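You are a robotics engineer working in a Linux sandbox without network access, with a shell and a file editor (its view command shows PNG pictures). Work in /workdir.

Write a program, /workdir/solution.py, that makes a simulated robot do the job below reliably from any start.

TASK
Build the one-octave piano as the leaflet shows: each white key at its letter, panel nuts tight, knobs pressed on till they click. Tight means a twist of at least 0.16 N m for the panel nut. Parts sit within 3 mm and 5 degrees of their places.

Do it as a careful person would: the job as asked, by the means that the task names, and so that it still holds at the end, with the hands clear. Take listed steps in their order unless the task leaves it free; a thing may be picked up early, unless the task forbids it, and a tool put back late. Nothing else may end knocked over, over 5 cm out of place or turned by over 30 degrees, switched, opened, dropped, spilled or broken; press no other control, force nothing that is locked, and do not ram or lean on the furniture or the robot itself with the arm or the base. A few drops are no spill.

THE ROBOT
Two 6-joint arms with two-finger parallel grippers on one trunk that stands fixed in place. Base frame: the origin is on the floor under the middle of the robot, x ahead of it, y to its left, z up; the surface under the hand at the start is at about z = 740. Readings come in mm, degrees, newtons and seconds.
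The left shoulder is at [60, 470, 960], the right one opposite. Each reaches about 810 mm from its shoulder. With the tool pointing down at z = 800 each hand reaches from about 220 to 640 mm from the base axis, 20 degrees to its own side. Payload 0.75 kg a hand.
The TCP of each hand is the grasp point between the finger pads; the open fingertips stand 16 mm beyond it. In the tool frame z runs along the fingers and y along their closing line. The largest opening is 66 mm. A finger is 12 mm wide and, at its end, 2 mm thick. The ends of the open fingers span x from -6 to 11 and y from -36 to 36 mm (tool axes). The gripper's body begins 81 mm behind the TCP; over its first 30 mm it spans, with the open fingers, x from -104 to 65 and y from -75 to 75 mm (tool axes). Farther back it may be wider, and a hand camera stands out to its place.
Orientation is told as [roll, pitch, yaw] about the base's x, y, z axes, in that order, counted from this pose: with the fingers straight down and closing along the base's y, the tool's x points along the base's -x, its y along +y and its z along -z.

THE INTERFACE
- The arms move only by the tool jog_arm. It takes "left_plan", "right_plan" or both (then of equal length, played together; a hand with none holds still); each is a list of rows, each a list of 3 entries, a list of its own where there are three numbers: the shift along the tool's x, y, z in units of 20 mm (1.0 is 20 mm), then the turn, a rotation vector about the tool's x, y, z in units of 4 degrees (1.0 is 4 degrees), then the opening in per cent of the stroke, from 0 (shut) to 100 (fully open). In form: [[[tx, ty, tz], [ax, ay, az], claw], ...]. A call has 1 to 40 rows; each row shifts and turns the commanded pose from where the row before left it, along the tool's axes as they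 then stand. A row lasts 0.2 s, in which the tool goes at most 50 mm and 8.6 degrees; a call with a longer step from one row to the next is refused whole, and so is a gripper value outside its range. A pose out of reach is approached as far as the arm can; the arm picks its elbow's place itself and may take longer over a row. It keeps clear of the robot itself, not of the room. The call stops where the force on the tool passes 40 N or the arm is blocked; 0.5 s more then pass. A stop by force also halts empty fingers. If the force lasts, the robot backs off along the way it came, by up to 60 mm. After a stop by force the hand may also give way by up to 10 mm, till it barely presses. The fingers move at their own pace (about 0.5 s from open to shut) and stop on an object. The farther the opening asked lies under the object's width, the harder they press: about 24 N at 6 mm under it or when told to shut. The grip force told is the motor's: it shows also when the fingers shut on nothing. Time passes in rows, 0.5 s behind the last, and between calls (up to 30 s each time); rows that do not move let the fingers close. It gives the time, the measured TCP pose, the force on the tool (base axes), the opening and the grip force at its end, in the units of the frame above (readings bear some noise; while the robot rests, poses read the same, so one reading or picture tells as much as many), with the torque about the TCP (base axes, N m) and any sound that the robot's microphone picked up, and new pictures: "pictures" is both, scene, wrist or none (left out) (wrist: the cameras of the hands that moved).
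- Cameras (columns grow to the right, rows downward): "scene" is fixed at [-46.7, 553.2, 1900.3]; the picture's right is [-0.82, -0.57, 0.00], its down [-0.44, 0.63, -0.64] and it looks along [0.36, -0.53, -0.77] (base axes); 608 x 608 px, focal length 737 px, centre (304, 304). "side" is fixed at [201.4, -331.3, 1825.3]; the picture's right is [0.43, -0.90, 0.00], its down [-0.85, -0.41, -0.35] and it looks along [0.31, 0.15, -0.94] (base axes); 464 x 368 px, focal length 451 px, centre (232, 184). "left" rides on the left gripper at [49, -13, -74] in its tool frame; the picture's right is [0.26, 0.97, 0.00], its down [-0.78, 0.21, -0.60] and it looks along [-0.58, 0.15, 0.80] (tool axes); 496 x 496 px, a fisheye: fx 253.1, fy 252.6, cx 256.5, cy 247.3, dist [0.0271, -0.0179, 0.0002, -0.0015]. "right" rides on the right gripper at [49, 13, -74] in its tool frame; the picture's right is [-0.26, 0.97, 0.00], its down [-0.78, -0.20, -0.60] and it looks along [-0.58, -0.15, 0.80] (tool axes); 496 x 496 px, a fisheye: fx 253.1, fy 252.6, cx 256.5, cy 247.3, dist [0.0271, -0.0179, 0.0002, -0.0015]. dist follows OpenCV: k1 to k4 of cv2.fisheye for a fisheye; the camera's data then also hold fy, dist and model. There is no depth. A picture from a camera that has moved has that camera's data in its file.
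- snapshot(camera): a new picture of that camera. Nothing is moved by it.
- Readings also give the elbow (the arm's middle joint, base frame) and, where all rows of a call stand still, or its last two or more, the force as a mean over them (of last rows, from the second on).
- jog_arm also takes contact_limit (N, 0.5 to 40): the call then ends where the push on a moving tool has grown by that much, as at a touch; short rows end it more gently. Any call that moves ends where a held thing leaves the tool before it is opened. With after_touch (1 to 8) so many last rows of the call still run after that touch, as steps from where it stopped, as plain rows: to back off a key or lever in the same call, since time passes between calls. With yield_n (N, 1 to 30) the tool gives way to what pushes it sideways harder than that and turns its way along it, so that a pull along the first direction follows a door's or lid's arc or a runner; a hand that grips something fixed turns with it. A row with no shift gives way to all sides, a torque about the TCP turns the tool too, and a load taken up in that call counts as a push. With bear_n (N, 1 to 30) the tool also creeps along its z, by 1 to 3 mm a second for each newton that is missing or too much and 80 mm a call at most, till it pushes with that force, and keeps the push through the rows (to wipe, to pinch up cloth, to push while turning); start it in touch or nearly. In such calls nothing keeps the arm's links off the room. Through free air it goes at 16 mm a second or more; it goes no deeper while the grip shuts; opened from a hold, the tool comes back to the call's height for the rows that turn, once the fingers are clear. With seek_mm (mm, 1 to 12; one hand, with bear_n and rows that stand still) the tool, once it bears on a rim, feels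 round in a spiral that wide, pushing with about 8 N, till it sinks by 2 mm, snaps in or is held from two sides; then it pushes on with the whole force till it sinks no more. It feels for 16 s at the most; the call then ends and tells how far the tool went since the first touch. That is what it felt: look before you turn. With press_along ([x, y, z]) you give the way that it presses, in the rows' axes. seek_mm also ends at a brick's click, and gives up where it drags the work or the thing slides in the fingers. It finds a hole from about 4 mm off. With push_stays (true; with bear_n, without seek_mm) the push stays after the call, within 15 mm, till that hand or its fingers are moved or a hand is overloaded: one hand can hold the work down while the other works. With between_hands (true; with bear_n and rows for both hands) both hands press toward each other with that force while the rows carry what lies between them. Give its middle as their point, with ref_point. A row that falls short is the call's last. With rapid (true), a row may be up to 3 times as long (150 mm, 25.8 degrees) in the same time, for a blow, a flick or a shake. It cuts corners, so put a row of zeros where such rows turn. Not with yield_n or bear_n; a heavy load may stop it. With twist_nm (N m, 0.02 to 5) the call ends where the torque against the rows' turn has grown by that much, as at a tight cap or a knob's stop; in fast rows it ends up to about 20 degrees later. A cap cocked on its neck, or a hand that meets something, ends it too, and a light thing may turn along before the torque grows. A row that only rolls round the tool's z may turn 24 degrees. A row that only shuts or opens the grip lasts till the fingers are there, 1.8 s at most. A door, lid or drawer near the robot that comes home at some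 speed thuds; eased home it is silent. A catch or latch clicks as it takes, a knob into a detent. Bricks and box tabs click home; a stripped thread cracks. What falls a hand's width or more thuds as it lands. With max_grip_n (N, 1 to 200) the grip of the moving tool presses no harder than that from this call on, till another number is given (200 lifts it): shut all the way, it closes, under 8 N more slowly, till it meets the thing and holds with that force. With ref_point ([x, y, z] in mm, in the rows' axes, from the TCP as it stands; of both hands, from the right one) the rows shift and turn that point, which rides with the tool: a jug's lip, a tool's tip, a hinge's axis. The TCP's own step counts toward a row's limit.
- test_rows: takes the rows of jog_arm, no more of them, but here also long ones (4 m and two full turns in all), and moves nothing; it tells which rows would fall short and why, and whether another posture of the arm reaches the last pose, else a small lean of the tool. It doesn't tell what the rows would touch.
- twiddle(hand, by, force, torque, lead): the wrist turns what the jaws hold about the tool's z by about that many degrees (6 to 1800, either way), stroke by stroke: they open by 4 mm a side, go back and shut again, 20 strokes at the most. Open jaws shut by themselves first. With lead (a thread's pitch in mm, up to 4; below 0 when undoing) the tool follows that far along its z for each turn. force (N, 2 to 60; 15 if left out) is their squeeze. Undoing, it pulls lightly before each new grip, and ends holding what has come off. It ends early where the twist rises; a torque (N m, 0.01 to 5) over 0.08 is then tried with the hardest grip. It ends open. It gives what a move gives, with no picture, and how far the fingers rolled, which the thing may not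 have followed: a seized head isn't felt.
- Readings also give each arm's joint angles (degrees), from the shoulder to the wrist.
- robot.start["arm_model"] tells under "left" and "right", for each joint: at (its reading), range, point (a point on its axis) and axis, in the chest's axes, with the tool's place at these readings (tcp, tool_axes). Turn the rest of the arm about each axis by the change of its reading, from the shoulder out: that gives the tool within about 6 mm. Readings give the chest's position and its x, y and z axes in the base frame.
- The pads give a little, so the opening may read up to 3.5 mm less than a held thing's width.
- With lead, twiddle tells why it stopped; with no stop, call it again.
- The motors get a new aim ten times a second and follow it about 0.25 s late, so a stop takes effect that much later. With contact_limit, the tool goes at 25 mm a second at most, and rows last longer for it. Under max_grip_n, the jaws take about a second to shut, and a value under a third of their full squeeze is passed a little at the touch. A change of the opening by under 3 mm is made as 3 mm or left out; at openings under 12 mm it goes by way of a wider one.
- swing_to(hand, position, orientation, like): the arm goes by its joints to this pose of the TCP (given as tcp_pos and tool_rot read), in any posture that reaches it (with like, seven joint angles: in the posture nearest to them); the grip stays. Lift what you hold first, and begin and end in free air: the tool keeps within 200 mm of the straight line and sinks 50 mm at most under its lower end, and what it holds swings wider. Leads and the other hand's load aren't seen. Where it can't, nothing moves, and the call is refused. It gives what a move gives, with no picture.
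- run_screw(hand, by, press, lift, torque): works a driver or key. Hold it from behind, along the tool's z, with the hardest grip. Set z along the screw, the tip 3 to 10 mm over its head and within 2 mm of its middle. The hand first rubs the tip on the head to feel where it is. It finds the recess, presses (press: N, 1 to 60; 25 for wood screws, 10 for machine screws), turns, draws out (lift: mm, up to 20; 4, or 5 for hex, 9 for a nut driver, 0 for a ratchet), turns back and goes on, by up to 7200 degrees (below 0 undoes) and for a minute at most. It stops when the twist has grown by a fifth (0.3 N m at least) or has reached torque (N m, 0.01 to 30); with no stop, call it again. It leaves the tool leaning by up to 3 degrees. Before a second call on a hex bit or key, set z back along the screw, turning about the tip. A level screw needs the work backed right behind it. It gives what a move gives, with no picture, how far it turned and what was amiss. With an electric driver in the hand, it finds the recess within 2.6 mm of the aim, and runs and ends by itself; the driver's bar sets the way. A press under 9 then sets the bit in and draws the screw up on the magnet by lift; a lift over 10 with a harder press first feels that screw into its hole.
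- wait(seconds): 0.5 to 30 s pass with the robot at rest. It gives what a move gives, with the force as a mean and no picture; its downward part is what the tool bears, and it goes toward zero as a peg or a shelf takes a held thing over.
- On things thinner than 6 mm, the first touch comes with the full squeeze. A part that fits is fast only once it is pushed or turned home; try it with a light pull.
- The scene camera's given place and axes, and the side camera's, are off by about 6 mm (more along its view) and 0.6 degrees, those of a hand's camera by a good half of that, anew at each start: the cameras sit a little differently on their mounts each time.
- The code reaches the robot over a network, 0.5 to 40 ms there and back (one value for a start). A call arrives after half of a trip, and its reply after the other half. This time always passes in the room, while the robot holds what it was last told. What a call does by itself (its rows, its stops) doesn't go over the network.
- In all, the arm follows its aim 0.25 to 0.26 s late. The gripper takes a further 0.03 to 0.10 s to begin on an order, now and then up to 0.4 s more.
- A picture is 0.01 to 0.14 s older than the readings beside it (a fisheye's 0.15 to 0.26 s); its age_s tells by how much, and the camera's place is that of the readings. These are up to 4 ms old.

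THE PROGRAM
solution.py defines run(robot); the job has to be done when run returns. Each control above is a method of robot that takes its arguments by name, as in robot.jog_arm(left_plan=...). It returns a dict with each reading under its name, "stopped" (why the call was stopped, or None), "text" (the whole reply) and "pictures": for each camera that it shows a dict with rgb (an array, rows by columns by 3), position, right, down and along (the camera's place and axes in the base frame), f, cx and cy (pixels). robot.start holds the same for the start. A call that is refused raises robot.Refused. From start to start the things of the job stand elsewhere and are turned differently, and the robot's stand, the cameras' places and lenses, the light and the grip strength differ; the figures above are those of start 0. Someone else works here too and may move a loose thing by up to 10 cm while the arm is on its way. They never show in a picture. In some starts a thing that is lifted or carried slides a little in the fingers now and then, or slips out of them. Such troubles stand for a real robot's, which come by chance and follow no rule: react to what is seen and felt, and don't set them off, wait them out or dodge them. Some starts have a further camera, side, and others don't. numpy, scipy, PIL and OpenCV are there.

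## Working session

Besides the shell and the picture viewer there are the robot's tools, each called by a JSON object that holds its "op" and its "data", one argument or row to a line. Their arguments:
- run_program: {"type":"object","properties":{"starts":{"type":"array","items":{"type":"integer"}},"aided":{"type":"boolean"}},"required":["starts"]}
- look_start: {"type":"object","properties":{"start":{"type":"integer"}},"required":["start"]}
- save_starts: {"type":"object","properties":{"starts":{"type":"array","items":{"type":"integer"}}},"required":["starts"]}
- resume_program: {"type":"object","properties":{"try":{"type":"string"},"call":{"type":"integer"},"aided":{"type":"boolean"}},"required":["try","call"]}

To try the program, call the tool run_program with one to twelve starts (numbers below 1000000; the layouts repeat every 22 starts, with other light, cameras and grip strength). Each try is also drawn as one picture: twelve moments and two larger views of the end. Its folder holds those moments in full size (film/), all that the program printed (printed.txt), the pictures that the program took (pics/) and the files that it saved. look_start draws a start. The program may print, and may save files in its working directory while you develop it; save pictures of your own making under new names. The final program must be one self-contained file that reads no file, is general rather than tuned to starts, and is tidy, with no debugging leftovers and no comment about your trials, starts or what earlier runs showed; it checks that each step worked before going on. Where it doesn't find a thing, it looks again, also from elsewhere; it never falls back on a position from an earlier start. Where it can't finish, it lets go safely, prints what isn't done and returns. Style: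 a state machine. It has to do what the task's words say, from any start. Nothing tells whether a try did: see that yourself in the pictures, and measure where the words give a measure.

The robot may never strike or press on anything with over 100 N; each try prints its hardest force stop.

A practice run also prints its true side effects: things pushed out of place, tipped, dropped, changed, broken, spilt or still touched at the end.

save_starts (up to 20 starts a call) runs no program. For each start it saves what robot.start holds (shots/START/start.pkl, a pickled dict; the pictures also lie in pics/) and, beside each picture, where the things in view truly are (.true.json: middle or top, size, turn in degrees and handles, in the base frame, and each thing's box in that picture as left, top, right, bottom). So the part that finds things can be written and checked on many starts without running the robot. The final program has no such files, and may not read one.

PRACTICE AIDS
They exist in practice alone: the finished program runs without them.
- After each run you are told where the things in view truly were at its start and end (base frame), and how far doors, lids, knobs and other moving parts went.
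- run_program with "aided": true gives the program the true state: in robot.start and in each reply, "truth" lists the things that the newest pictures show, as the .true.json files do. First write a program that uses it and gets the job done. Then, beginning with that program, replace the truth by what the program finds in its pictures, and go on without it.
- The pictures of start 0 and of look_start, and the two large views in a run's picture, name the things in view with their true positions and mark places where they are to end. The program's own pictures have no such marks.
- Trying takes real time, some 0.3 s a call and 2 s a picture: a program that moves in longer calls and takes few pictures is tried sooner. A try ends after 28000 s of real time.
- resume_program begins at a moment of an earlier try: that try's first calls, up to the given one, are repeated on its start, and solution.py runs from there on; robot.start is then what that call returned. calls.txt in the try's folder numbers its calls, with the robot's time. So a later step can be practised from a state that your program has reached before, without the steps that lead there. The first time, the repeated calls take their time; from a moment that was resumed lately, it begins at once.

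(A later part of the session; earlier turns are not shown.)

```bash
cd /workdir; cat lib/60_plan.py
```

```text
# ---------------------------------------------------------------- grips, ways and free room

JOINT_MARGIN = np.array([5, 1.2, 5, 5, 4, 5])
EASY_REACH = 572.0
HOVER, RELEASE, ELBOW_ROOM, TUG_STEPS = 42.0, 4.0, 40.0, 12
Grip = namedtuple('Grip', 'tool held width span cost final')
Leg = namedtuple('Leg', 'side grip opening spot')
Tug = namedtuple('Tug', 'grip opening poses')


def pinches(x, y, z, headings, width, cost, final=True, leans=range(-30, 46, 5)):
    """Grips with the fingertips at one place of a part, the camera toward each heading, at every lean toward it."""
    found = []
    for heading, lean in itertools.product(headings, leans):
        tool = shift(x, y, z + 5 * abs(math.sin(math.radians(lean)))) @ turn(2, heading) @ turn(1, lean) @ turn(0, 180) @ shift(*-TIP)
        found.append(Grip(tool, tool, width, width, cost + (lean / 16) ** 2, final and abs(lean) < 26))
    return found


@functools.cache
def grips(part):
    found = []
    if part.kind == 'white':
        x, width = float(part.shape.boxes[-3, 0].mean()), float(np.ptp(part.shape.boxes[-3, 0]))
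        for y, z, heading in itertools.product((-12, 3, 16, 27), (3, 7), (-90, 90)):
            found += pinches(x, y, z, [heading], width, ((y - 10) / 16) ** 2 + z / 4 + 2 * (heading > 0))
        found += pinches(0, -45, 3, (-90, 90), 22.6, 5, False) + pinches(x, 50, 3, (-90, 90), width, 3, False)
        found += pinches(tail_x(part), 44.7, 14.5, (0, 180), 13, 3.5)
    elif part.kind == 'black':
        for y, heading in itertools.product((-25, -12, 0), (-90, 90)):
            found += pinches(0, y, 14.5, [heading], 10.7, ((y - 8) / 16) ** 2 + 1.5 * (heading > 0))
        for y in (-30, 8, 32):
            found += pinches(0, y, 3, (-90, 90), 11.7, ((y - 8) / 20) ** 2, False)
        found += pinches(0, 24.7, 14.5, (0, 180), 13, 4, False)
    elif part.kind == 'board':
        for x in (-45, -30, -15, 0, 15, 30, 45):
            found += pinches(x, 8.9, 3, (0, 180), 12.4, (x / 22) ** 2)
    elif part.kind == 'panel':
        for x in (-25, 0, 25):
            found += pinches(x, 0, 1.2, (0, 180), 58, (x / 20) ** 2)
    elif part.kind == 'case':
        leans = (-20, -10, 0, 10, 20)
        for side in (-1, 1):
            for x in (25, 75):
                found += pinches(side * x, -79.9, 13.2, (0, 180), 4.2, 1, leans=leans) + pinches(side * x, 79, 38, (0, 180), 6, 1, leans=(-5, 0, 5))
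            for y, z in ((-68, 15), (-25, 15), (33, 37), (70, 37)):
                found += pinches(side * 107.5, y, z, (-90, 90), 21, 0, leans=leans)
            found += pinches(side * STUD_X, STUD_Y, 57.5, (0, 90, 180, 270), 5, 5, leans=(0,))
    else:
        found = pinches(0, 0, 4, range(0, 360, 30), 2 * float(part.shape.hi[0]), 0, False)
        found = [g._replace(final=True, tool=g.tool @ shift(TIP[0]), held=g.held @ shift(TIP[0])) if g.cost == 0 else g for g in found]
    return found


def skewed(grip, yaw, roll):
    """A grip that comes in askew, for the sake of reach; the part swings into line as the fingers shut."""
    tip, a, b = apply(grip.tool, TIP), math.radians(abs(yaw)), math.radians(abs(roll))
    span = round(grip.width / math.cos(a) + 22 * math.tan(a) + 16 * b)
    swing = turn(2, yaw) @ twist(np.r_[0, 0, 0, roll * np.cross(grip.tool[:3, 1], (0, 0, 1))])
    tool = shift(*tip + (0, 0, (span / 2 + 5) * b)) @ swing @ shift(*-tip) @ grip.tool
    return grip._replace(tool=tool, span=span, cost=grip.cost + (yaw / 11) ** 2 + (roll / 5) ** 2)


@functools.cache
def hand_points(gap):
    """Points on the skin of the fingers, the camera and the gripper's body."""
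    points = [(x, side * (gap / 2 + y), 16 - back) for back in (0, 3, 6, 9, 13, 18, 25, 35, 46) for side in (-1, 1)
              for x in np.linspace(-1.3 - 0.36 * back, 8.7 + 0.21 * back, 5) for y in (0, 1.8 + 0.42 * back)]
    points += itertools.product((-26, 0, 28), (-gap / 2 - 27, -gap / 2, gap / 2, gap / 2 + 27), (-45,))
    points += itertools.product((35, 65), (-30, 0, 30), (-66,))
    points += itertools.product(np.linspace(-104, 65, 7), np.linspace(-75, 75, 7), (-81,))
    points += itertools.product((-104, 65), (-75, 75), (-111,))
    return np.array(points)


def skin(shape):
    """Points on the edges of a shape."""
    return shape.edges[::3, :3]


def spread_out(poses, points):
    return points @ np.swapaxes(poses[:, :3, :3], 1, 2) + poses[:, None, :3, 3]


def raised(T, height):
    return shift(z=height) @ T


def clearance(X, solids, up_to):
    """For each set of points, how far it stays from these shapes at their poses."""
    least = np.full(X.shape[:2], up_to)
    for shape, T in solids:
        local = (X - T[:3, 3]) @ T[:3, :3]
        near = ((local > shape.lo - up_to) & (local < shape.hi + up_to)).all(2)
        if near.any():
            least[near] = np.minimum(least[near], shape.distance(local[near]))
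    return least.min(1, initial=up_to)


def gap_between(thing, solids):
    return clearance(apply(thing.pose, skin(thing.shape))[None], solids, ELBOW_ROOM)[0]


class Planner:
    """Chooses grips, ways and places that the arms reach and that touch nothing."""

    def __init__(self, world):
        self.world = world

    def clearance(self, X, without=(), up_to=20.0):
        return clearance(X, self.world.obstacles(without), up_to)

    def strain(self, side, tools):
        """A cost for nearing the ends of the joints at these poses and above them; infinite beyond."""
        q = self.world.hands[side].readings_for(np.stack([tools, raised(tools, HOVER)]))
        room = (np.minimum(q - JOINT_LOW, JOINT_HIGH - q) / JOINT_MARGIN - 1).min((0, 2))
        return np.where(room > 0, 3 * np.exp(-np.abs(room) / 1.8), np.inf)

    def rate(self, side, choices, pose, play, without=()):
        """The cost of having each grip, opened by play, on a part at this pose; infinite where it cannot be."""
        tools = pose @ np.array([g.tool for g in choices])
        cost = self.strain(side, tools)
        k = np.flatnonzero(np.isfinite(cost))
        if len(k):
            X = spread_out(tools[k], np.array([hand_points(min(choices[i].span + play, Arm.FULL_GAP)) for i in k]))
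            room = np.minimum(self.clearance(X, without, 6.0), 1.5 * (X[..., 2].min(1) - TABLE_Z))
            cost[k] += np.where(room > 0.2, 1.5 * np.exp(-np.abs(room) / 1.5), np.inf)
        return cost

    def pick_costs(self, side, thing, choices, without=()):
        """The cost of each grip on a thing where it lies, and the opening to come down with."""
        plays = np.array([12.0, 8.0, 5.0])
        costs = np.array([self.rate(side, choices, thing.pose, play, without) + (12 - play) / 4 for play in plays])
        return costs.min(0), np.array([g.span for g in choices]) + plays[costs.argmin(0)]

    def seat_costs(self, thing, choices, seat, drops=np.array([3.0, 0.0])):
        """The cost of each grip for fitting a part, and how high above its seat it has to be let go."""
        costs = np.array([self.rate('right', choices, raised(self.world.case.pose @ seat, drop), RELEASE, [thing]) + drop / 2 for drop in drops])
        return costs.min(0), drops[costs.argmin(0)]

    def fitting(self, thing, grip):
        """The seat of a held part, turned as suits wrist and camera if the part is round, and the height to let go at."""
        options, grip = [], grip._replace(tool=inv(thing.local), span=grip.width)
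        for yaw in range(0, 360, 15) if thing.shape.round else [0]:
            seat = thing.part.seat @ turn(2, yaw)
            cost, drop = self.seat_costs(thing, [grip], seat, np.array([4.5, 3.0, 1.5, 0.0]))
            hand = self.world.hands['right']
            roll = hand.readings_for(self.world.case.pose @ seat @ grip.tool)[5]
            cost += (roll / 110) ** 4 + max(roll, 0) / 40 * (thing.part.kind == 'nut') + norm((seat @ grip.tool @ hand.mount)[:2, 3]) / 30
            options.append((cost[0], seat, drop[0]))
        return min(options, key=lambda o: o[0])[1:]

    def turning_grip(self, nut):
        """The grip on a nut that leaves the wrist the most room to turn it."""
        finals = [g for g in grips(nut.part) if g.final]
        return min(finals, key=lambda g: abs(self.world.hands['right'].readings_for(nut.pose @ g.tool)[5] + 110))

    def handiest(self, part):
        """The thing to serve as this part: of loose ones that are alike, the one that is easiest to take."""
        def trouble(thing):
            choices = grips(thing.part)
            return min((self.pick_costs(side, thing, choices)[0] + [g.cost + 8 * (side == 'left' or not g.final) for g in choices]).min()
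                       for side in SHOULDER)

        thing = self.world.thing(part)
        alike = [t for t in self.world.loose() if t.part.kind == part.kind]
        if part.kind in ('black', 'nut') and thing.parent is None and alike:
            best = min(alike, key=trouble)
            thing.part, best.part = best.part, part
        return self.world.thing(part)

    def leg(self, thing):
        """The next move of a part: straight to its seat, or to a spot on the table from where it can go there."""
        finals = [g for g in grips(thing.part) if g.final]
        at_seat = self.seat_costs(thing, finals, thing.part.seat)[0] + [g.cost for g in finals]
        if thing.shape.round:
            at_seat[:] = at_seat.min()
        if not np.isfinite(at_seat).any():
            return None
        costs, openings = self.pick_costs('right', thing, finals)
        k = np.argmin(costs + at_seat)
        direct = Leg('right', finals[k], openings[k], None) if np.isfinite(costs[k] + at_seat[k]) else None
        if costs[k] + at_seat[k] < at_seat.min() + 6:
            return direct
        cost, ferry = self.ferry(thing, self.picks(thing), finals, at_seat)
        return ferry if cost + 3 < costs[k] + at_seat[k] else direct

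    def aside(self, thing, picks, reserved=()):
        """A leg that ends on the table, away from the reserved shapes; None if there is none."""
        finals = [g for g in grips(thing.part) if g.final]
        return self.ferry(thing, picks, finals, np.array([g.cost for g in finals]), reserved)[1]

    def spots(self, thing, reserved):
        """Free places on the table, with a cost for a near neighbour."""
        yaws = [0] if thing.shape.round else range(0, 360, 20)
        poses = np.array([on_table(x, y, yaw) for x in range(290, 620, 25) for y in range(-500, 260, 25) for yaw in yaws])
        X = spread_out(poses, thing.shape.edges[::8, :3])
        fit = (X[:, :, 0].min(1) > self.world.front) & (clearance(X, reserved, ELBOW_ROOM + 1) > ELBOW_ROOM)
        room = self.clearance(X[fit], [thing], 25.0)
        return poses[fit][room > 9], (25 - room[room > 9]) / 8

    def ferry(self, thing, picks, finals, at_seat, reserved=()):
        """The cheapest way, by one of these picks, to a spot where a final grip can be had: its cost and its leg."""
        spots, crowded = self.spots(thing, reserved)
        after = np.array([self.strain('right', spots @ finals[k].tool) + at_seat[k] for k in np.argsort(at_seat)[:12]]).min(0)
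        after = np.where(np.isfinite(after), after, 30 + norm(spots[:, :2, 3] - SHOULDER['right'][:2]) / 20) + crowded
        after += norm(spots[:, :2, 3] - thing.pose[:2, 3]) / 300
        options = []
        for cost, side, grip, opening in picks:
            total = cost / 2 + self.strain(side, spots @ grip.held) + after
            options += [(total[i], Leg(side, grip, opening, spots[i])) for i in np.argsort(total)[:10]]
        best = np.inf, None
        for cost, leg in sorted(options, key=lambda o: o[0])[:40]:
            cost += self.rate(leg.side, [leg.grip._replace(tool=leg.grip.held, span=leg.grip.width)], leg.spot, 10, [thing])[0]
            best = min(best, (cost, leg), key=lambda o: o[0])
        return best

    def picks(self, thing):
        """The best ways for either hand to take a thing, skewed ones only if need be: cost, side, grip and opening."""
        options, plain = [], grips(thing.part)
        for skews in ([], [(yaw, 0) for yaw in (-30, -15, 15, 30)], itertools.product((-30, -15, 0, 15, 30), (-15, 15))):
            choices = [skewed(g, *skew) for skew in skews for g in plain if not g.final and thing.part.kind in ('white', 'black')]
            choices = choices if skews else plain
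            for side in SHOULDER if choices else ():
                costs, openings = self.pick_costs(side, thing, choices)
                costs += [g.cost for g in choices]
                options += [(costs[k], side, choices[k], openings[k]) for k in np.argsort(costs)[:10] if np.isfinite(costs[k])]
            if any(option[0] < 14 for option in options):
                break
        return options

    def stretch(self, case_poses, parts):
        """How far the farthest of these seats lies from the right shoulder."""
        seats = spread_out(case_poses, np.array([part.seat[:3, 3] for part in parts]))
        return norm(seats[..., :2] - self.world.hands['right'].stand[:2, 3] - SHOULDER['right'][:2]).max(1)

    def tugs(self, without=()):
        """All ways to slide the case by one of its walls, each with its cost."""
        case, choices = self.world.case, grips(CASE)
        costs, openings = self.pick_costs('right', case, choices, without)
        costs += [g.cost for g in choices]
        places = {tuple(apply(choices[k].tool, TIP)[:2].round()): k for k in np.argsort(-costs) if np.isfinite(costs[k])}
        rim, inside = np.vstack([CASE.shape.edges[::3, :3] * (1, 1, 0) + (0, 0, z) for z in (1, 18)]), [*self.world.family(case), *without]
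        rim = rim[(np.abs(rim[:, :2]) > CASE.shape.hi[:2] - 1).any(1)]
        margin = min(9.0, self.clearance(apply(case.pose, rim)[None], inside)[0] - 0.5)
        for (place, k), heading in itertools.product(places.items(), range(0, 360, 15)):
            poses = self.slide(case.pose, np.array(place), heading)
            turned = np.abs([yaw_of(inv(self.world.case_at_first) @ T) for T in poses])
            free = (self.clearance(spread_out(poses, rim), inside, 10.0) > margin) & np.isfinite(self.strain('right', poses @ choices[k].tool))
            for n in np.flatnonzero(np.logical_and.accumulate(free & (turned < 22)))[2:]:
                yield 0.6 * n + 0.3 * turned[n] + 2 * costs[k], Tug(choices[k], openings[k], poses[:n + 1])

    def pull(self, parts, without=()):
        """The best tug for bringing these seats nearer; None if there is no room."""
        def far(pose):
            return max(self.stretch(pose[None], parts)[0], EASY_REACH)

        options = sorted(((cost + far(tug.poses[-1]), tug) for cost, tug in self.tugs(without)), key=lambda o: o[0])
        return next((tug for cost, tug in options[:120] if cost < far(self.world.case.pose) - 6 and (without or self.leaves_room(tug))), None)

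    def make_room(self, thing):
        """A short tug after which a thing that lies close to the case can be taken; None if there is none."""
        options = sorted((o for o in self.tugs() if gap_between(thing, [(CASE.shape, o[1].poses[-1])]) > 30), key=lambda o: o[0])
        return next((tug for _, tug in options[:120] if self.can_take(thing, tug.poses[-1]) and self.leaves_room(tug)), None)

    def can_take(self, thing, case_pose):
        """True if a hand could get at a thing, were the case at this pose."""
        case, before = self.world.case, self.world.case.local
        case.local = case_pose
        costs = [self.rate(side, grips(thing.part), thing.pose, 10).min() for side in SHOULDER]
        case.local = before
        return np.isfinite(costs).any()

    def leaves_room(self, tug):
        """True if a tug, even one that goes a little too far, leaves the parts next to the case to be taken."""
        ends = [poses[-1] @ inv(poses[-2]) @ poses[-1] for poses in (tug.poses, tug.poses[:TUG_STEPS])]
        return all(self.can_take(t, T) or not self.can_take(t, self.world.case.pose)
                   for t, T in itertools.product(self.world.loose(), ends) if gap_between(t, [(CASE.shape, T)]) < ELBOW_ROOM)

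    def clearing(self, thing, parts):
        """A part that keeps the hands from this thing, or the case from the arm, and a leg that takes it away; None if there is none."""
        movable = [t for t in self.world.loose() if t.part is not PANEL]
        if self.picks(thing):
            tug = self.pull(parts, movable)
            reserved = [(CASE.shape, T) for T in tug.poses[::-3]] if tug else []
        else:
            reserved, movable = [(thing.shape, thing.pose)], [t for t in movable if t is not thing]
        for other in sorted(movable, key=lambda t: gap_between(t, reserved)):
            leg = self.aside(other, self.picks(other), reserved) if gap_between(other, reserved) < 0.7 * ELBOW_ROOM else None
            if leg:
                return other, leg
        return None

    @staticmethod
    def slide(pose, place, heading, step=6.0, gyration=150.0):
        """The poses of the case while one place of it is pulled along a straight line."""
        poses, way = [], step * turn(2, heading)[:3, 0]
        for _ in range(28):
            v = way @ pose[:3, :3]
            angle = math.degrees((place[0] * v[1] - place[1] * v[0]) / (gyration ** 2 + place @ place))
            pose = shift(*way) @ pose @ shift(*place) @ turn(2, angle) @ shift(*-place)
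            poses.append(pose)
        return np.array(poses)

    def within_reach(self, side, tool):
        """The pose, drawn toward the shoulder if the arm is too short for it."""
        inward = np.r_[(SHOULDER[side] - tool[:3, 3])[:2], 0]
        poses = np.array([shift(*(d * inward / norm(inward))) @ tool for d in range(0, 120, 2)])
        return poses[np.argmax(self.world.hands[side].readings_for(poses)[:, 2] > JOINT_LOW[2] + 1)]

    def hover(self, side, tool, gap):
        """A pose over a grip from which to look at it."""
        poses = np.array([self.within_reach(side, raised(tool, HOVER + more)) for more in range(0, 60, 8)])
        free = self.clearance(spread_out(poses, hand_points(gap)), [WALL, LEAFLET_STAND]) > 9
        return poses[np.argmax(free) if free.any() else -1]

    def way(self, side, goal, gap, held=None):
        """Goals for going up, across at the lowest safe height, and down to a pose."""
        start, points = self.world.hands[side].pose, hand_points(gap)
        if held:
            points = np.vstack([points, apply(held.local, skin(held.shape))])
        lowest = [apply(T, points)[:, 2].min() - TABLE_Z for T in (start, goal)]
        for height in range(40, 150, 8):
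            ends = [self.within_reach(side, raised(T, max(0, height - low))) for T, low in zip((start, goal), lowest)]
            X = spread_out(np.array([ends[0], *line(side, *ends, 10)]), points)
            if self.clearance(X[:, X[..., 2].min(0) < TABLE_Z + 90], [held, WALL, LEAFLET_STAND]).min() > 12 and X[..., 2].min() > TABLE_Z + 33:
                break
        return [*ends, goal]
```

```bash
cd /workdir; cat lib/30_arm_model.py lib/40_world.py
```

```text
# ---------------------------------------------------------------- the arm's geometry

SHOULDER = dict(left=np.array([60.0, 470.0, 960.0]), right=np.array([60.0, -470.0, 960.0]))
UPPER_ARM, FOREARM, HAND = (59.55, 0.0, 300.0), 300.0, 199.8
UPPER_LENGTH, UPPER_ANGLE = math.hypot(*UPPER_ARM), math.degrees(math.atan2(UPPER_ARM[0], UPPER_ARM[2]))
JOINT_LOW, JOINT_HIGH = np.array([-100, -60, 24, -100, 9, -170]), np.array([100, 69.3, 165, 100, 122, 170])


def forward(side, q):
    """The tool's pose at the six joint angles."""
    elbow = shift(*SHOULDER[side]) @ turn(2, q[0]) @ turn(1, q[1]) @ shift(*UPPER_ARM)
    return elbow @ turn(1, q[2]) @ shift(z=FOREARM) @ turn(2, q[3]) @ turn(1, q[4]) @ turn(2, q[5]) @ shift(z=HAND)


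def jacobian(side, q):
    """The twists of the tool, in its own axes, for one degree of each joint."""
    back = inv(forward(side, q))
    return np.stack([untwist(back @ forward(side, q + 0.01 * e)) / 0.01 for e in np.eye(6)], 1)


def inverse(side, T):
    """The joint angles that bring the tool to each pose T, or as near as the stretched arm comes."""
    x, y, z = np.moveaxis(T[..., :3, 3] - HAND * T[..., :3, 2] - SHOULDER[side], -1, 0)
    span = np.clip(np.sqrt(x * x + y * y + z * z), 50, UPPER_LENGTH + FOREARM - 1e-6)
    bend = np.arccos((span ** 2 - UPPER_LENGTH ** 2 - FOREARM ** 2) / (2 * UPPER_LENGTH * FOREARM))
    rise = np.arccos((span ** 2 + UPPER_LENGTH ** 2 - FOREARM ** 2) / (2 * span * UPPER_LENGTH))
    waist, shoulder = np.arctan2(y, x), np.arctan2(np.hypot(x, y), z) - rise
    c, s, cp, sp = (f(angle)[..., None] for angle in (waist, shoulder + bend) for f in (np.cos, np.sin))
    out, across = c * T[..., 0, :3] + s * T[..., 1, :3], c * T[..., 1, :3] - s * T[..., 0, :3]
    down, along = cp * out - sp * T[..., 2, :3], sp * out + cp * T[..., 2, :3]
    wrist = np.arctan2(across[..., 2], down[..., 2]), np.arccos(np.clip(along[..., 2], -1, 1)), np.arctan2(along[..., 1], -along[..., 0])
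    return np.degrees(np.stack([waist, shoulder, bend, *wrist], -1)) + (0, -UPPER_ANGLE, UPPER_ANGLE, 0, 0, 0)


# ---------------------------------------------------------------- what is where

JOINT_DOUBT = np.array([0.6, 0.7, 0.7, 2.8, 2.8, 3.5])
STAND_DOUBT = np.array([4.5, 4.5, 3.0, 0.35, 0.35, 0.0])
POSTURE_DOUBT = np.array([0.7, 0.7, 0.9, 0.22, 0.22, 0.12])
READING_DOUBT = np.array([0.15, 0.15, 0.12, 0.05, 0.05, 0.05])
GRIPPED, SLIDING = np.array([0.8, 0.15, 0.7, 0.35, 1.0, 0.3]), np.array([2.5, 0.25, 2.5, 0.5, 5.0, 0.4])
LEVEL = np.diag([1, 1, 0, 0, 0, 1])


class Hand:
    """The true pose of a tool: the readings with steady errors of stand and joints, and a rest that changes with posture."""

    def __init__(self, side, slot, q):
        self.side, self.slot, self.q = side, slice(slot, slot + 18), q
        self.errors, self.mount, self.parent, self.anchored = np.zeros((3, 6)), None, None, False
        self.shoulder = shift(*SHOULDER[side])

    @property
    def stand(self):
        return self.shoulder @ twist(self.errors[0]) @ inv(self.shoulder)

    @property
    def pose(self):
        return self.stand @ forward(self.side, self.q + self.errors[1]) @ twist(self.errors[2])

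    @property
    def camera(self):
        return self.pose @ self.mount

    def readings_for(self, T):
        return inverse(self.side, inv(self.stand) @ T @ inv(twist(self.errors[2]))) - self.errors[1]

    def freedom(self):
        return np.hstack([adjoint(inv(self.pose) @ self.shoulder), jacobian(self.side, self.q + self.errors[1]), np.eye(6)])

    def correct(self, change):
        self.errors = self.errors + change.reshape(3, 6)


class Thing:
    """A piece of the kit, with its pose on the table, in a hand or in the case."""

    def __init__(self, part, slot):
        self.part, self.slot = part, slice(slot, slot + 6)
        self.parent, self.local, self.found = None, None, False
        self.agreement, self.edges, self.misses = 0.0, 0.0, 0
        self.letters, self.nearest = np.zeros(len(WHITES)), np.inf

    @property
    def shape(self):
        return self.part.shape

    @property
    def pose(self):
        return self.local if self.parent is None else self.parent.pose @ self.local

    @property
    def least_edges(self):
        return 6 if self.shape.round else 100 if self.part is CASE else 0.3 * self.shape.radius

    @property
    def recognised(self):
        return self.part.kind != 'white' or (self.nearest < 200 and WHITES[self.letters.argmax()] is self.part)

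    def freedom(self):
        return np.eye(6)

    def correct(self, change):
        if self.local is not None:
            self.local = self.local @ twist(change)


class World:
    """One Kalman filter over the errors of both arms and the poses of all things."""

    def __init__(self, joints):
        self.hands = {side: Hand(side, 18 * i, q) for i, (side, q) in enumerate(joints.items())}
        self.things = [Thing(part, 36 + 6 * i) for i, part in enumerate([CASE, *LEAFLET])]
        self.case = self.things[0]
        self.nodes = [*self.hands.values(), *self.things]
        self.P = np.diag(np.r_[np.tile(np.r_[STAND_DOUBT, JOINT_DOUBT, POSTURE_DOUBT], 2), np.zeros(6 * len(self.things))] ** 2)
        self.fixtures, self.front, self.case_at_first = {}, None, None

    def thing(self, part):
        return next(t for t in self.things if t.part is part)

    def loose(self):
        return [t for t in self.things[1:] if t.found and t.parent is None]

    def family(self, thing):
        """A thing and all that sits in it."""
        return [t for t in self.things if thing in (t, t.parent)]

    def shape_of(self, thing):
        return assembled(tuple(t.part for t in self.family(thing)[1:])) if thing is self.case else thing.shape

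    def obstacles(self, without=()):
        """Shapes and poses of all that a hand must not touch."""
        things = [t for t in self.things if t.found and t not in without]
        pins = [(PINS, self.case.pose)] if self.case in things else []
        return [(t.shape, t.pose) for t in things] + pins + [f for f in self.fixtures.items() if f[0] not in without]

    def note_fixtures(self):
        """Where the parts first lay tells where the table reaches and where battens and leaflet stand."""
        panel, case = self.thing(PANEL), self.case.pose
        if self.case_at_first is None:
            self.case_at_first = case
            self.fixtures[LEAFLET_STAND] = on_table(case[0, 3] + CASE.shape.hi[1] + 35, case[1, 3], 0)
        if panel.found and BATTENS not in self.fixtures:
            self.fixtures[BATTENS] = panel.pose
        if self.front is None:
            self.front = min(apply(t.pose, t.shape.edges[:, :3])[:, 0].min() for t in self.things if t.found) + 5

    # ---- the filter

    def sway(self, node):
        """How the state's errors move a hand or thing, as a twist of the base frame."""
        S = np.zeros((6, len(self.P)))
        while node is not None:
            S[:, node.slot] = adjoint(node.pose) @ node.freedom()
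            node = node.parent
        return S

    def relative(self, thing, other_sway):
        return adjoint(inv(thing.pose)) @ (self.sway(thing) - other_sway)

    def correct(self, change):
        for node in self.nodes:
            node.correct(change[node.slot])

    def save(self):
        return self.P.copy(), [dict(vars(node)) for node in self.nodes]

    def restore(self, saved):
        self.P = saved[0].copy()
        for node, fields in zip(self.nodes, saved[1]):
            vars(node).update(fields)

    def gain(self, H, information):
        return self.P @ H.T @ np.linalg.inv(np.eye(len(H)) + information @ H @ self.P @ H.T)

    def shrink(self, H, information):
        self.P = self.P - self.gain(H, information) @ information @ H @ self.P
        self.P = (self.P + self.P.T) / 2

    def loosen(self, thing, sigma, about=np.eye(4)):
        """A thing may have moved by sigma, in the axes of a frame that is given in its own."""
        A = adjoint(about) * sigma
        self.P[thing.slot, thing.slot] += A @ A.T

    def put(self, thing, pose, sigma, parent=None):
        """Forget what was known of a thing's pose and begin anew."""
        self.P[thing.slot, :] = self.P[:, thing.slot] = 0
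        thing.parent, thing.local = parent, pose if parent is None else inv(parent.pose) @ pose
        for t in self.family(thing):
            t.found, t.misses = True, 0
        self.loosen(thing, sigma)

    def sight(self, hand, thing, pose, sigma):
        """A thing is seen lying at this pose; its place on the table shares the errors of the hand that sees it."""
        self.put(thing, pose, np.zeros(6))
        here, A = shift(*pose[:3, 3]), np.eye(len(self.P))
        A[thing.slot] = adjoint(inv(pose) @ here) @ LEVEL @ adjoint(inv(here)) @ self.sway(hand)
        self.P = A @ self.P @ A.T
        self.loosen(thing, sigma)

    def lose(self, thing):
        """A thing is no longer where it was; its pose stays as the place to begin the search."""
        thing.parent, thing.local = None, thing.pose
        for t in self.family(thing):
            t.found = False

    def attach(self, thing, parent):
        """From now on the thing moves with this hand or thing, or lies still."""
        A = np.eye(len(self.P))
        A[thing.slot] = self.relative(thing, self.sway(parent))
        self.P = A @ self.P @ A.T
        thing.parent, thing.local = parent, thing.pose if parent is None else inv(parent.pose) @ thing.pose

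    def moved(self, hand, q):
        step = untwist(inv(forward(hand.side, hand.q)) @ forward(hand.side, q))
        keep, rest = math.exp(-norm(step[:3]) / 120 - norm(step[3:]) / 30), slice(hand.slot.stop - 6, hand.slot.stop)
        hand.q, hand.errors = q, hand.errors * [[1], [1], [keep]]
        self.P[rest, :] *= keep
        self.P[:, rest] *= keep
        self.P[rest, rest] += np.diag((1 - keep ** 2) * POSTURE_DOUBT ** 2 + READING_DOUBT ** 2)

    # ---- pictures

    def scene(self, hand, things):
        back = inv(hand.camera)
        return [(t.shape, back @ t.pose) for t in things]

    def others(self, hand, thing=None):
        without = self.family(thing) if thing else []
        return self.scene(hand, [t for t in self.things if t.found and t not in without])

    def look(self, hand, view, focus=None):
        """Take in a picture, catch up with what has slid, drop what has gone and seek what is missing."""
        if not hand.anchored:
            if not self.anchor(hand, view):
                return
        elif self.case.found or not self.find_case(hand, view):
            self.observe(hand, view)
        changed = False
        for thing in self.things:
            if thing.parent is self.case and (thing is not focus or self.case.agreement < 0.4):
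                continue
            if thing.found and thing.edges > thing.least_edges and thing.agreement < (0.5 if thing in (focus, self.case) else 0.3):
                changed |= self.catch_up(hand, view, thing, thing is focus)
            elif thing.edges > thing.least_edges:
                thing.misses = 0
        for thing in self.things:
            if thing.found and thing.parent is None and (thing.agreement > 0.3 or thing is focus):
                changed |= self.read_letter(hand, view, thing, thing is focus and not thing.recognised)
        if self.search(hand, view) or changed:
            self.observe(hand, view)

    def anchor(self, hand, view):
        """Learn how a hand truly stands from a first clear sight of the case; True if that worked."""
        before = self.save()
        if self.case.found:
            good = self.observe(hand, view, 40) and self.case.agreement > 0.5 and self.case.edges > 120
        else:
            good = self.find_case(hand, view)
        if not good:
            self.restore(before)
        hand.anchored = good
        return good

    def catch_up(self, hand, view, thing, urgent):
        """Seek a thing that the picture does not bear out, close to where it was; True if its state changed."""
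        sigma, about = (5, 7, 0.3, 0.1, 0.1, 5) if thing.parent is None else (2, 2, 4, 5, 3, 2), np.eye(4)
        if thing.parent is hand:
            sigma, about = SLIDING, inv(thing.local) @ shift(*TIP)
        T, agreement, edges = fit(view, self.shape_of(thing), inv(hand.camera) @ thing.pose, sigma, self.others(hand, thing), about)
        if agreement > max(0.5, thing.agreement + 0.15) and edges > thing.least_edges:
            self.put(thing, hand.camera @ T, np.zeros(6), thing.parent)
            self.loosen(thing, np.multiply(sigma, 0.5), about)
            return True
        thing.misses += (thing.agreement < 0.3) * (2 if urgent else 1)
        if thing.misses >= 2 and thing.parent is None:
            self.lose(thing)
        return not thing.found

    def find_wall(self, views):
        """The dark joint between table and wall, from pictures with their cameras' poses."""
        x, y = np.arange(330, 750, 5.0), np.arange(-800, -540, 2.0)
        valleys = []
        for view, camera in views:
            uv = view.project(apply(inv(camera), np.stack(np.broadcast_arrays(x[:, None], y, TABLE_Z), -1)))
            level = np.ma.array(np.log(view.colours(uv, 0.6).mean(2).clip(0) + 5), mask=~view.sees(uv))
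            valleys.append(2 * level[:, 8:-8] - level[:, 16:] - level[:, :-16])
        depth = np.ma.median(np.ma.vstack(valleys), 0).filled(0)
        if depth.min() < -0.2:
            self.fixtures[WALL] = on_table(500, y[8 + depth.argmin()], 0)

    def observe(self, hand, view, guesses=14):
        """Take in a picture, from other guesses too if the camera's place is doubtful; True if the picture fits."""
        before, best, rng = self.save(), (-1.0, None), np.random.default_rng(0)
        guess, (variance, axes) = np.zeros(len(self.P)), np.linalg.eigh(self.P)
        for _ in range(guesses):
            quality, doubtful = self.refine(hand, view, guess)
            if not doubtful or quality > 0.62:
                return quality > 0.4
            best = max(best, (quality, self.save()), key=lambda b: b[0])
            self.restore(before)
            guess = axes @ (np.sqrt(np.abs(variance)) * rng.normal(size=len(guess)))
        if best[0] > 0.5:
            self.restore(best[1])
        return best[0] > 0.5

    def refine(self, hand, view, guess):
        """Fit all found things to a picture.  Give the share of edges that agree, and whether most began far off."""
        things, total, doubtful = [t for t in self.things if t.found], guess.copy(), None
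        self.correct(guess)
        for t in self.things:
            t.agreement = t.edges = 0.0
        for (scale, reach), finer in zip((*STAGES, (1, 2.5)), (10, 4, 0, 0)):
            scene, sway, last = self.scene(hand, things), self.sway(hand), reach < 3
            H = np.array([self.relative(t, sway) for t in things])
            distance = np.array([max(norm(apply(T, shape.middle)), 80) for shape, T in scene])
            variance = np.einsum('tij,tij->ti', H @ self.P, H) * [[1] * 3 + [math.radians(t.shape.radius) ** 2] * 3 for t in things]
            doubt = 2 * np.sqrt(np.abs(variance.sum(1))) * view.focal[0] / distance
            which = [i for i, t in enumerate(things) if doubt[i] >= finer and distance[i] < 520 and not (last and t.agreement < 0.3)]
            doubtful = doubt[distance < 520].min(initial=np.inf) > 10 if doubtful is None else doubtful
            if not which:
                self.correct(-total * last)
                continue
            sure = [i for i, t in enumerate(things) if last or (t.parent is hand and scale <= 2)]
            probes = Probes(view, scene, which, scale, reach, sure)
            stack, change = H[which].reshape(-1, len(self.P)), np.zeros(len(self.P))
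            for spread in spreads(scale, reach):
                found, w = probes.nearest((probes.slope * (H @ change)[probes.thing]).sum(1), spread)
                blocks = [self.evidence(probes, i, found, w / scale ** 2, distance[i]) for i in which]
                information = block_diag(*[b[:, :6] for b in blocks])
                pull = np.concatenate([b[:, 6] for b in blocks])
                change = self.gain(stack, information) @ (pull + information @ stack @ total) - total
            if last:
                self.shrink(stack, information)
            elif scale == 1:
                at = (probes.slope * (H @ change)[probes.thing]).sum(1)
                for i in which:
                    things[i].agreement, things[i].edges = probes.agreement(at, i)
            self.correct(change)
            total += change
        quality = self.pooled(things)[0]
        self.case.agreement, self.case.edges = self.pooled(self.family(self.case))
        return quality, doubtful

    @staticmethod
    def pooled(things):
        edges = sum(t.edges for t in things)
        return sum(t.agreement * t.edges for t in things) / (edges + 10), edges

    @staticmethod
    def evidence(probes, i, found, w, distance):
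        """Information matrix and pull of one thing's edges, held to what the shape's own errors allow."""
        mine = probes.thing == i
        J = probes.slope[mine]
        block = (J.T * w[mine]) @ np.c_[J, found[mine]] * 5 / (1 + probes.strength[mine].sum() / 30)
        floor = np.array([0.05 + 0.0015 * distance] * 3 + [0.08] * 3) ** 2
        return np.linalg.solve(np.eye(6) + block[:, :6] * floor, block)

    def find_case(self, hand, view):
        """Find the case in a picture whose camera is known only roughly; True if that worked."""
        before, top = self.save(), TopView(view, hand.camera, self.others(hand), 20 + len(self.family(self.case)) / 2)
        for (x, y, yaw), half in itertools.product(top.candidates(self.shape_of(self.case), 2, 0.3), (0, 180)):
            self.sight(hand, self.case, on_table(x, y, yaw + half), (12, 12, 0.05, 0.02, 0.02, 4))
            if self.observe(hand, view) and self.case.agreement > 0.58 and self.case.edges > 150:
                return True
            self.restore(before)
        return False

    def search(self, hand, view):
        """Look through a picture for the things that are missing; True if any turned up."""
        news, tops, lost = False, {}, [t for t in self.things[1:] if not t.found and t.parent is None]
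        for kind in dict.fromkeys(t.part.kind for t in lost):
            missing = [t for t in lost if t.part.kind == kind]
            z, height = (BATTEN_HEIGHT, 22) if kind == 'panel' else (0, 10)
            if height not in tops:
                tops[height] = TopView(view, hand.camera, self.others(hand), height)
            for x, y, yaw in tops[height].candidates(missing[0].shape, len(missing) + 2):
                best = self.examine(hand, view, missing[0].part, on_table(x, y, yaw, z)) if missing else None
                if best and best[0].kind == kind:
                    part, pose = best
                    thing = next((t for t in missing if t.part is part), missing[0])
                    missing.remove(thing)
                    self.sight(hand, thing, pose @ shift((tail_x(part) - tail_x(thing.part)) / 2), (3, 3, 0.05, 0.02, 0.02, 2))
                    thing.letters, thing.nearest = np.zeros(len(WHITES)), np.inf
                    self.read_letter(hand, view, thing, True)
                    news, tops = True, {}
        return news

    def examine(self, hand, view, part, guess):
        """The part and pose that a place in the picture shows, or None."""
        camera, others, best = hand.camera, self.others(hand), (0.0, None, None)
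        variants = [WHITES[i] for i in (0, 1, 2, 7)] if part.kind == 'white' else [NUTS[0], *KNOBS] if part.shape.round else [part]
        for variant, half in itertools.product(variants, (0,) if part.shape.round else (0, 180)):
            start = inv(camera) @ guess @ turn(2, half) @ shift(-0.7 * tail_x(variant))
            T, agreement, edges = fit(view, variant.shape, start, (5, 7, 0.5, 0.2, 0.2, 5), others)
            lo, hi = variant.shape.lo - 4, variant.shape.hi + 4
            score = agreement + likeness(view, variant.shape, T, (lo[0], hi[0], lo[1], hi[1], min(hi[2] - 4, 12)), others)
            if edges > 0.5 * variant.shape.radius * 200 / norm(T[:3, 3]) and score > best[0]:
                best = score, variant, camera @ T
        if best[0] < 1.2:
            return None
        return best[1], on_table(*best[2][:2, 3], yaw_of(best[2]), guess[2, 3] - TABLE_Z)

    def read_letter(self, hand, view, thing, urgent):
        """Weigh the letters that a loose white key may bear, and share them out anew; True if one was read."""
        T = inv(hand.camera) @ thing.pose
        letter = apply(T, [(x, y, KEY_HEIGHT) for x in (-6, 6) for y in (-57, -45)])
        distance = norm(letter.mean(0))
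        if thing.part.kind != 'white' or (distance > 0.85 * thing.nearest and not urgent) or not view.sees(view.project(letter)).all():
            return False
        others, scores, poses = self.others(hand, thing), [], {}
        for part in WHITES:
            start = T @ shift((tail_x(thing.part) - tail_x(part)) / 2)
            poses[part], agreement, _ = fit(view, part.shape, start, (3, 1.5, 0.3, 0.1, 0.1, 2), others)
            scores.append(agreement + likeness(view, part.shape, poses[part], (-9, 9, -60, -42, KEY_HEIGHT), others))
        thing.letters = thing.letters + (np.array(scores) - max(scores)) * (200 / distance) ** 2
        thing.nearest = min(thing.nearest, distance)
        loose = [t for t in self.things if t.part.kind == 'white' and t.parent is None]
        parts = [t.part for t in loose]
        votes = [[t.letters[WHITE_NAMES.index(p.name)] * t.found for p in parts] for t in loose]
        for t, k in zip(loose, linear_sum_assignment(votes, maximize=True)[1]):
            if t is thing or (t.found and parts[k] is not t.part):
                t.local = t.local @ (inv(T) @ poses[parts[k]] if t is thing else shift((tail_x(t.part) - tail_x(parts[k])) / 2))
                self.loosen(t, (2, 0.5, 0, 0, 0, 1.5))
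            t.part = parts[k]
        return True
```

```bash
cd /workdir; cat lib/50_arm.py; cat src/dev.py; cat tools/build.sh
```

```text
# ---------------------------------------------------------------- moving an arm

TIP = np.array([3.7, 0.0, 16.0])


class Trouble(Exception):
    """A step did not work."""


def line(side, start, end, step):
    """Poses on the straight way between two tool poses, rolling the way round that the wrist can."""
    lean = Rotation.align_vectors([end[:3, 2]], [start[:3, 2]])[0].as_rotvec(degrees=True)
    change, roll = inverse(side, end) - inverse(side, start), yaw_of(inv(twist(np.r_[0, 0, 0, lean]) @ start) @ end)
    roll += 360 * round((change[5] - change[0] - roll) / 360)
    n = int(max(norm(end[:3, 3] - start[:3, 3]) / step, math.hypot(roll, norm(lean)) / min(5.0, step / 3))) + 1
    return [frame((twist(np.r_[0, 0, 0, u * lean]) @ start @ turn(2, u * roll))[:3, :3], start[:3, 3] + u * (end[:3, 3] - start[:3, 3]))
            for u in np.arange(1, n + 1) / n]


def angles_of(T):
    return Rotation.from_matrix((T @ DOWN)[:3, :3]).as_euler('xyz', degrees=True)


def pose_from(position, angles):
    return frame(Rotation.from_euler('xyz', angles, degrees=True).as_matrix(), position) @ DOWN


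def on_grid(T):
    """A pose as coarse as the robot keeps its command."""
    return pose_from(T[:3, 3].round(1), angles_of(T).round(2))


class Arm:
    """Drives one soft arm to true poses.  It aims beyond each joint's sag and friction, and learns both."""
    FULL_GAP = 66.0
    ROCK = np.array([0.6, 0.7, 0.0])
    STIFFNESS = 3750.0
    SAG, SAG_RANGE = np.array([0.0, -1.2, -0.45, 0.0, 0.0, 0.0]), np.array([0.12, 0.5, 0.35, 0.25, 0.3, 0.25])
    FRICTION = np.array([0.15, 0.88, 0.43, 0.1, 0.1, 0.1])

    def __init__(self, robot, world, side):
        self.robot, self.world, self.side, self.hand = robot, world, side, world.hands[side]
        self.sag, self.friction = self.SAG, self.FRICTION
        self.opening, self.reply, self.doubt, self.clicks = self.FULL_GAP, robot.start, 1.0, 0
        self.aim, self.aim_known, self.rows_sent = self.reading(robot.start, side), False, 0

    @staticmethod
    def reading(reply, side):
        return pose_from(reply[side + '_tcp_pos'], reply[side + '_tool_rot'])

    @property
    def pose(self):
        return self.hand.pose

    @property
    def gap(self):
        return self.reply[self.side + '_finger_gap']

    @property
    def thrust(self):
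        return self.reply[self.side + '_contact_force'][2]

    @property
    def torque(self):
        return self.reply[self.side + '_ft_torque'][2]

    def call(self, control, **arguments):
        try:
            self.reply = getattr(self.robot, control)(**arguments)
        except self.robot.Refused as refusal:
            raise Trouble(f'the robot refused a move ({refusal})') from refusal
        self.clicks += bool(re.search('heard:.*(snap|click)', self.reply['text']))
        self.world.moved(self.hand, inverse(self.side, self.reading(self.reply, self.side)))
        return self.reply

    def regain_aim(self):
        """Command a pose outright, where the hand stands; this also clears what rounding has added up."""
        self.aim, self.aim_known, self.rows_sent = on_grid(forward(self.side, self.hand.q + self.sag)), True, 0
        self.call('swing_to', hand=self.side, position=self.aim[:3, 3].tolist(), orientation=angles_of(self.aim).tolist(),
                  like=list(self.reply[self.side + '_joint angles']))

    def row(self, step=np.zeros(6)):
        step = np.r_[step[:3].round(1), step[3:].round(2)]
        self.aim, self.rows_sent = on_grid(self.aim @ twist(step)), self.rows_sent + step.any()
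        return [(step[:3] / 20).tolist(), (step[3:] / 4).tolist(), 100 * float(min(self.opening / self.FULL_GAP, 1))]

    def send(self, aims, rest, picture=False, **options):
        """Play commanded poses as rows, and some rows of rest; True if they all ran."""
        rows = []
        for aim in aims:
            step = untwist(inv(self.aim) @ aim)
            for left in range(int(max(norm(step[:3]) / 48, norm(step[3:]) / 8.3)) + 1, 0, -1):
                rows.append(self.row(untwist(inv(self.aim) @ aim) / left))
        return self.play(rows + [self.row()] * rest, picture, **options)

    def play(self, rows, picture=False, **options):
        while rows:
            batch, rows = rows[:40], rows[40:]
            self.call('jog_arm', **{self.side + '_plan': batch}, pictures='wrist' if picture and not rows else 'none', **options)
            if self.reply['stopped']:
                self.aim, self.aim_known = on_grid(self.reading(self.reply, self.side)), False
                return False
        return True

    def roll_to(self, angle, pace, sink=0.0, picture=False, **options):
        """Turn the last joint alone, by so many degrees a row, sinking by so many mm a turn; True if it got there."""
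        by = angle - self.hand.q[5]
        n = int(abs(by) / pace) + 1
        rows = [self.row(np.array([0, 0, sink / 360, 0, 0, 1]) * by / n) for _ in range(n)]
        return self.play(rows + [self.row()] * picture, picture, **options)

    def follow(self, poses, picture=False, free=True):
        """Lead the tool through true poses.  In free air, where it comes to rest teaches sag and friction."""
        q = np.vstack([self.hand.q, self.hand.readings_for(np.array(poses))])
        way = np.clip((q[1:] - q[np.maximum(np.arange(len(poses)) - 1, 0)]) / 0.04, -1, 1)
        aims = [forward(self.side, v) for v in q[1:] + self.sag + way * self.friction]
        if not self.send(aims, 2 if picture else 1, picture):
            raise Trouble(f'the {self.side} arm was stopped ({self.reply["stopped"]})')
        self.doubt = min(self.doubt + 0.15 + np.abs(q[-1] - q[0])[:3].sum() / 20, 1.5)
        self.aim_known &= bool(q[:, 2].min() > 18 and not (free and np.abs(q[-1] - self.hand.q).max() > 2.2))
        if free and self.thrust > 22:
            raise Trouble(f'the {self.side} hand has met something')
        if free and self.aim_known and self.thrust < 8:
            steady = np.abs(q[-1] - q[max(len(q) - 3, 0)])[:3].min() > 0.1 and len(poses) < 4
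            gain = self.doubt / (self.doubt + 1) if steady else 0.25
            short = gain * np.clip(q[-1] - self.hand.q, -0.6, 0.6) * (np.abs(way[-1]) > 0.9)
            self.doubt *= 1 - gain * steady
            self.sag = np.clip(self.sag + 0.7 * short, self.SAG - self.SAG_RANGE, self.SAG + self.SAG_RANGE)
            self.friction = np.clip(self.friction + 0.3 * short * way[-1], 0.6 * self.FRICTION, 1.45 * self.FRICTION)

    def move(self, *goals, step=20.0, picture=False, free=True):
        """Go straight from goal to goal, slowing down before the last."""
        poses = [self.pose]
        for goal in goals:
            poses += line(self.side, poses[-1], goal, step)
        last = untwist(inv(poses[-1]) @ poses[-2])
        if norm(last[:3]) > 5 or norm(last[3:]) > 1.5:
            poses[-1:-1] = [poses[-1] @ twist(u * last) for u in (0.35, 0.08)]
        self.follow(poses[1:], picture, free)

    def rocked(self, pose, notches, point=TIP):
        """A pose tipped about a point of the tool.  One notch more at each step keeps every joint turning, so that none sticks."""
        pivot = apply(pose, point)
        return shift(*pivot) @ twist(np.r_[0, 0, 0, turn(2, self.hand.q[0])[:3, :3] @ self.ROCK * notches]) @ shift(*-pivot) @ pose

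    def step_to(self, goal, picture=False, free=True):
        """A short, exact move."""
        self.follow([self.pose @ twist(0.55 * untwist(inv(self.pose) @ goal)), goal], picture, free)

    def push(self, pose, force):
        """Bear straight down on what the tool meets at this pose, by aiming each joint beyond it."""
        q = self.hand.readings_for(pose)
        levers = np.degrees((pose[:3, :3] @ jacobian(self.side, q)[:3])[2])
        return self.send([forward(self.side, q + self.sag - levers * force / self.STIFFNESS)], 3)

    def miss(self, goal, points=TIP):
        """How far these points of the tool lie from where the goal has them."""
        return apply(self.pose, points) - apply(goal, points)

    def set_opening(self, opening, picture=False):
        self.opening = opening
        self.send([], 6, picture)

    def view(self):
        """The newest picture of this hand."""
        pictures = self.reply['pictures'] if self.side in self.reply['pictures'] else self.robot.snapshot(camera=self.side)['pictures']
        return View(pictures[self.side])




# ================================================================ development hooks
import pickle as _pickle, time as _time, os as _os, io as _io, traceback as _tb
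np.set_printoptions(suppress=True, linewidth=200, precision=2)
def _table(robot):
    T = {k: v for k, v in globals().items() if isinstance(v, (type, Shape, Part)) and not k.startswith('_')}
    for p in [CASE, *LEAFLET]: T['part ' + p.name] = p; T['shape ' + p.name] = p.shape
    T['robot'] = robot
    return T
def _dump(obj, path, robot=None):
    ids = {id(v): k for k, v in _table(robot).items() if v is not None}
    class P(_pickle.Pickler):
        def persistent_id(self, o): return ids.get(id(o))
    with open(path, 'wb') as f: P(f).dump(obj)
def _load(path, robot=None):
    T = _table(robot)
    class U(_pickle.Unpickler):
        def persistent_load(self, k): return T[k]
    return U(open(path, 'rb')).load()
class _Robot:
    def __init__(s, r): s.r, s.n, s.start, s.clock = r, 0, r.start, 0; s.Refused = r.Refused; s.truth = None; s.looks = 0
    def __getattr__(s, k):
        f = getattr(s.r, k)
        def g(**a):
            rep = f(**a); s.n += 1; s.clock = rep.get('clock', s.clock)
            if rep.get('truth'): s.truth = rep['truth']
            if rep.get('stopped') or k not in ('jog_arm', 'swing_to', 'snapshot') or set(a) - {'left_plan', 'right_plan', 'pictures', 'hand', 'position', 'orientation', 'like', 'camera'} or rep.get('sound'):
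                _say('CALL', k, {x: y for x, y in a.items() if 'plan' not in x}, ' | '.join(l for l in rep['text'].split('\n') if not l.startswith(('left_', 'chest', 'right_elbow', 'right_joint', 'clock', 'truth', 'right_t', 'right_contact')))[:900])
            return rep
        return g
_R = None; _LOG = None; _MOVES = []
def _say(*a):
    print('[%d %.0fs]' % (_R.n, _R.clock), *a, file=_LOG, flush=True)
def _draw(view, scene):
    im = (255 * (np.clip(view.rgb[:, :, ::-1], 0, 255) / 255) ** .7).astype(np.uint8).copy()
    if scene:
        pr = Probes(view, scene, range(len(scene)), 1, 4)
        if len(pr.uv):
            sh, w = pr.nearest(np.zeros(len(pr.uv)), 3.0); q = w / (pr.strength + 1e-9) * (1 + (sh / 1.8) ** 2) ** 2
            for uv, s, w, st in zip(pr.uv, sh, q, pr.strength):
                if st > 0.05:
                    cv2.circle(im, tuple(int(v) for v in np.round(uv * 8)), 4, (0, 255, 0) if w > .3 and abs(s) < .6 else (0, 255, 255) if w > .3 and abs(s) < 1.3 else (0, 0, 255) if w > .3 else (255, 0, 255), -1, cv2.LINE_AA, 3)
    return im
_look0, _view0, _send0, _follow0 = World.look, View.__init__, Arm.send, Arm.follow
def _view(self, data): _view0(self, data); self.data = data
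def _look(self, hand, view, focus=None):
    _R.looks = getattr(_R, 'looks', 0) + 1; name = 'look/%04d_%03d' % (_R.n, _R.looks)
    _dump((self, hand, view.data, np.packbits(view.free), focus), name + '.pkl'); t0 = _time.process_time()
    was = {t: (t.found, t.part.name) for t in self.things}; p0 = hand.pose
    r = _look0(self, hand, view, focus)
    news = ['%s%s' % ('+' if t.found else '-', t.part.name) for t in self.things if t.found != was[t][0]] + ['%s=>%s' % (was[t][1], t.part.name) for t in self.things if t.found and was[t][0] and t.part.name != was[t][1]]
    _say('look', name[5:], hand.side[0], '%.1fs' % (_time.process_time() - t0), 'jump %.1f' % norm(hand.pose[:3, 3] - p0[:3, 3]), 'case %.2f/%d' % (self.case.agreement, self.case.edges),
         '%s %.2f/%d' % (focus.part.name, focus.agreement, focus.edges) if focus else '', *news,
         'poor: ' + ','.join('%s %.2f/%d' % (t.part.name, t.agreement, t.edges) for t in self.things if t.found and t.edges > t.least_edges and t.agreement < .35))
    if focus is not None and focus.parent is hand:
        _say('   in hand', untwist(shift(*-TIP) @ focus.local @ _J.leg.grip.held @ shift(*TIP)), 'to seat', untwist(inv(self.case.pose @ focus.part.seat) @ focus.pose))
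    return r
def _send(self, aims, *a, **o):
    q0 = self.hand.q; r = _send0(self, aims, *a, **o)
    if len(aims): _MOVES.append((_R.n, _R.clock, self.side, q0, inverse(self.side, np.array(aims)), self.hand.q, getattr(self, 'target', None), self.sag.copy(), self.friction.copy(), _J.state.name, self.reply[self.side + '_contact_force'], self.gap))
    self.target = None
    return r
def _follow(self, poses, *a, **k):
    self.target = self.hand.readings_for(poses[-1]); return _follow0(self, poses, *a, **k)
def _trace(self, *a):
    if not isinstance(a[0], str):
        h = a[0]; R = self.world.case.pose[:3, :3]
        _say('   h %.1f' % h, (self.arm.miss(self.over_seat(h), apply(self.thing.local, self.thing.part.sockets)) @ R).ravel(), np.array(self.arm.reply['right_contact_force']), self.arm.gap)
    else: _say('  ', *a)
def run(robot):
    global _R, _LOG, _J
    World.look, View.__init__, Arm.send, Arm.follow, Job.trace = _look, _view, _send, _follow, _trace
    _R = _Robot(robot); _LOG = open('log.txt', 'w'); _os.makedirs('look', exist_ok=True); _os.makedirs('state', exist_ok=True)
    if RESUME:
        _J, _R.n, _R.looks = _load(RESUME, _R)
    else: _J = Job(_R)
    if 'PREPARE' in globals(): PREPARE(_J)
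    job = _J; t0 = _time.time()
    try:
        while job.state:
            _dump((job, _R.n, getattr(_R, 'looks', 0)), 'state/%04d_%s.pkl' % (_R.n, job.state.name), _R)
            if STOP(job): break
            extra = ''
            if job.state is State.PICK:
                g = job.leg.grip; extra = '%s tip %s lean %.0f head %.0f span %.0f open %.0f %s' % (job.leg.side, apply(g.tool, TIP), math.degrees(math.asin(g.held[2, 0])) * -1, yaw_of(g.held), g.span, job.leg.opening, '' if job.leg.spot is None else job.leg.spot[:2, 3])
            if job.state is State.PULL: extra = 'tip %s from %s %.0f to %s %.0f' % (apply(job.tug[0].tool, TIP), job.world.case.pose[:2, 3], yaw_of(job.world.case.pose), job.tug[2][-1][:2, 3], yaw_of(job.tug[2][-1]))
            if job.state is not State.CHOOSE: _say(job.state.name, job.todo[0].name if job.todo else '', extra)
            job.step()
    except Exception:
        _say(_tb.format_exc()); print(_tb.format_exc()[-600:])
    _say('end; real %.0f s, cpu %.0f s' % (_time.time() - t0, _time.process_time()))
    _pickle.dump(_MOVES, open('moves.pkl', 'wb'))
#!/bin/bash
# build.sh [STOP expr] [resume state file]
cd /workdir
{ cat lib/*.py; cat src/dev.py; echo "STOP = lambda job: ${1:-False}"; echo "RESUME = '${2:+/workdir/$2}'"; [ -n "$3" ] && cat $3; } > solution.py
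python -c "import ast;ast.parse(open('solution.py').read())"
```

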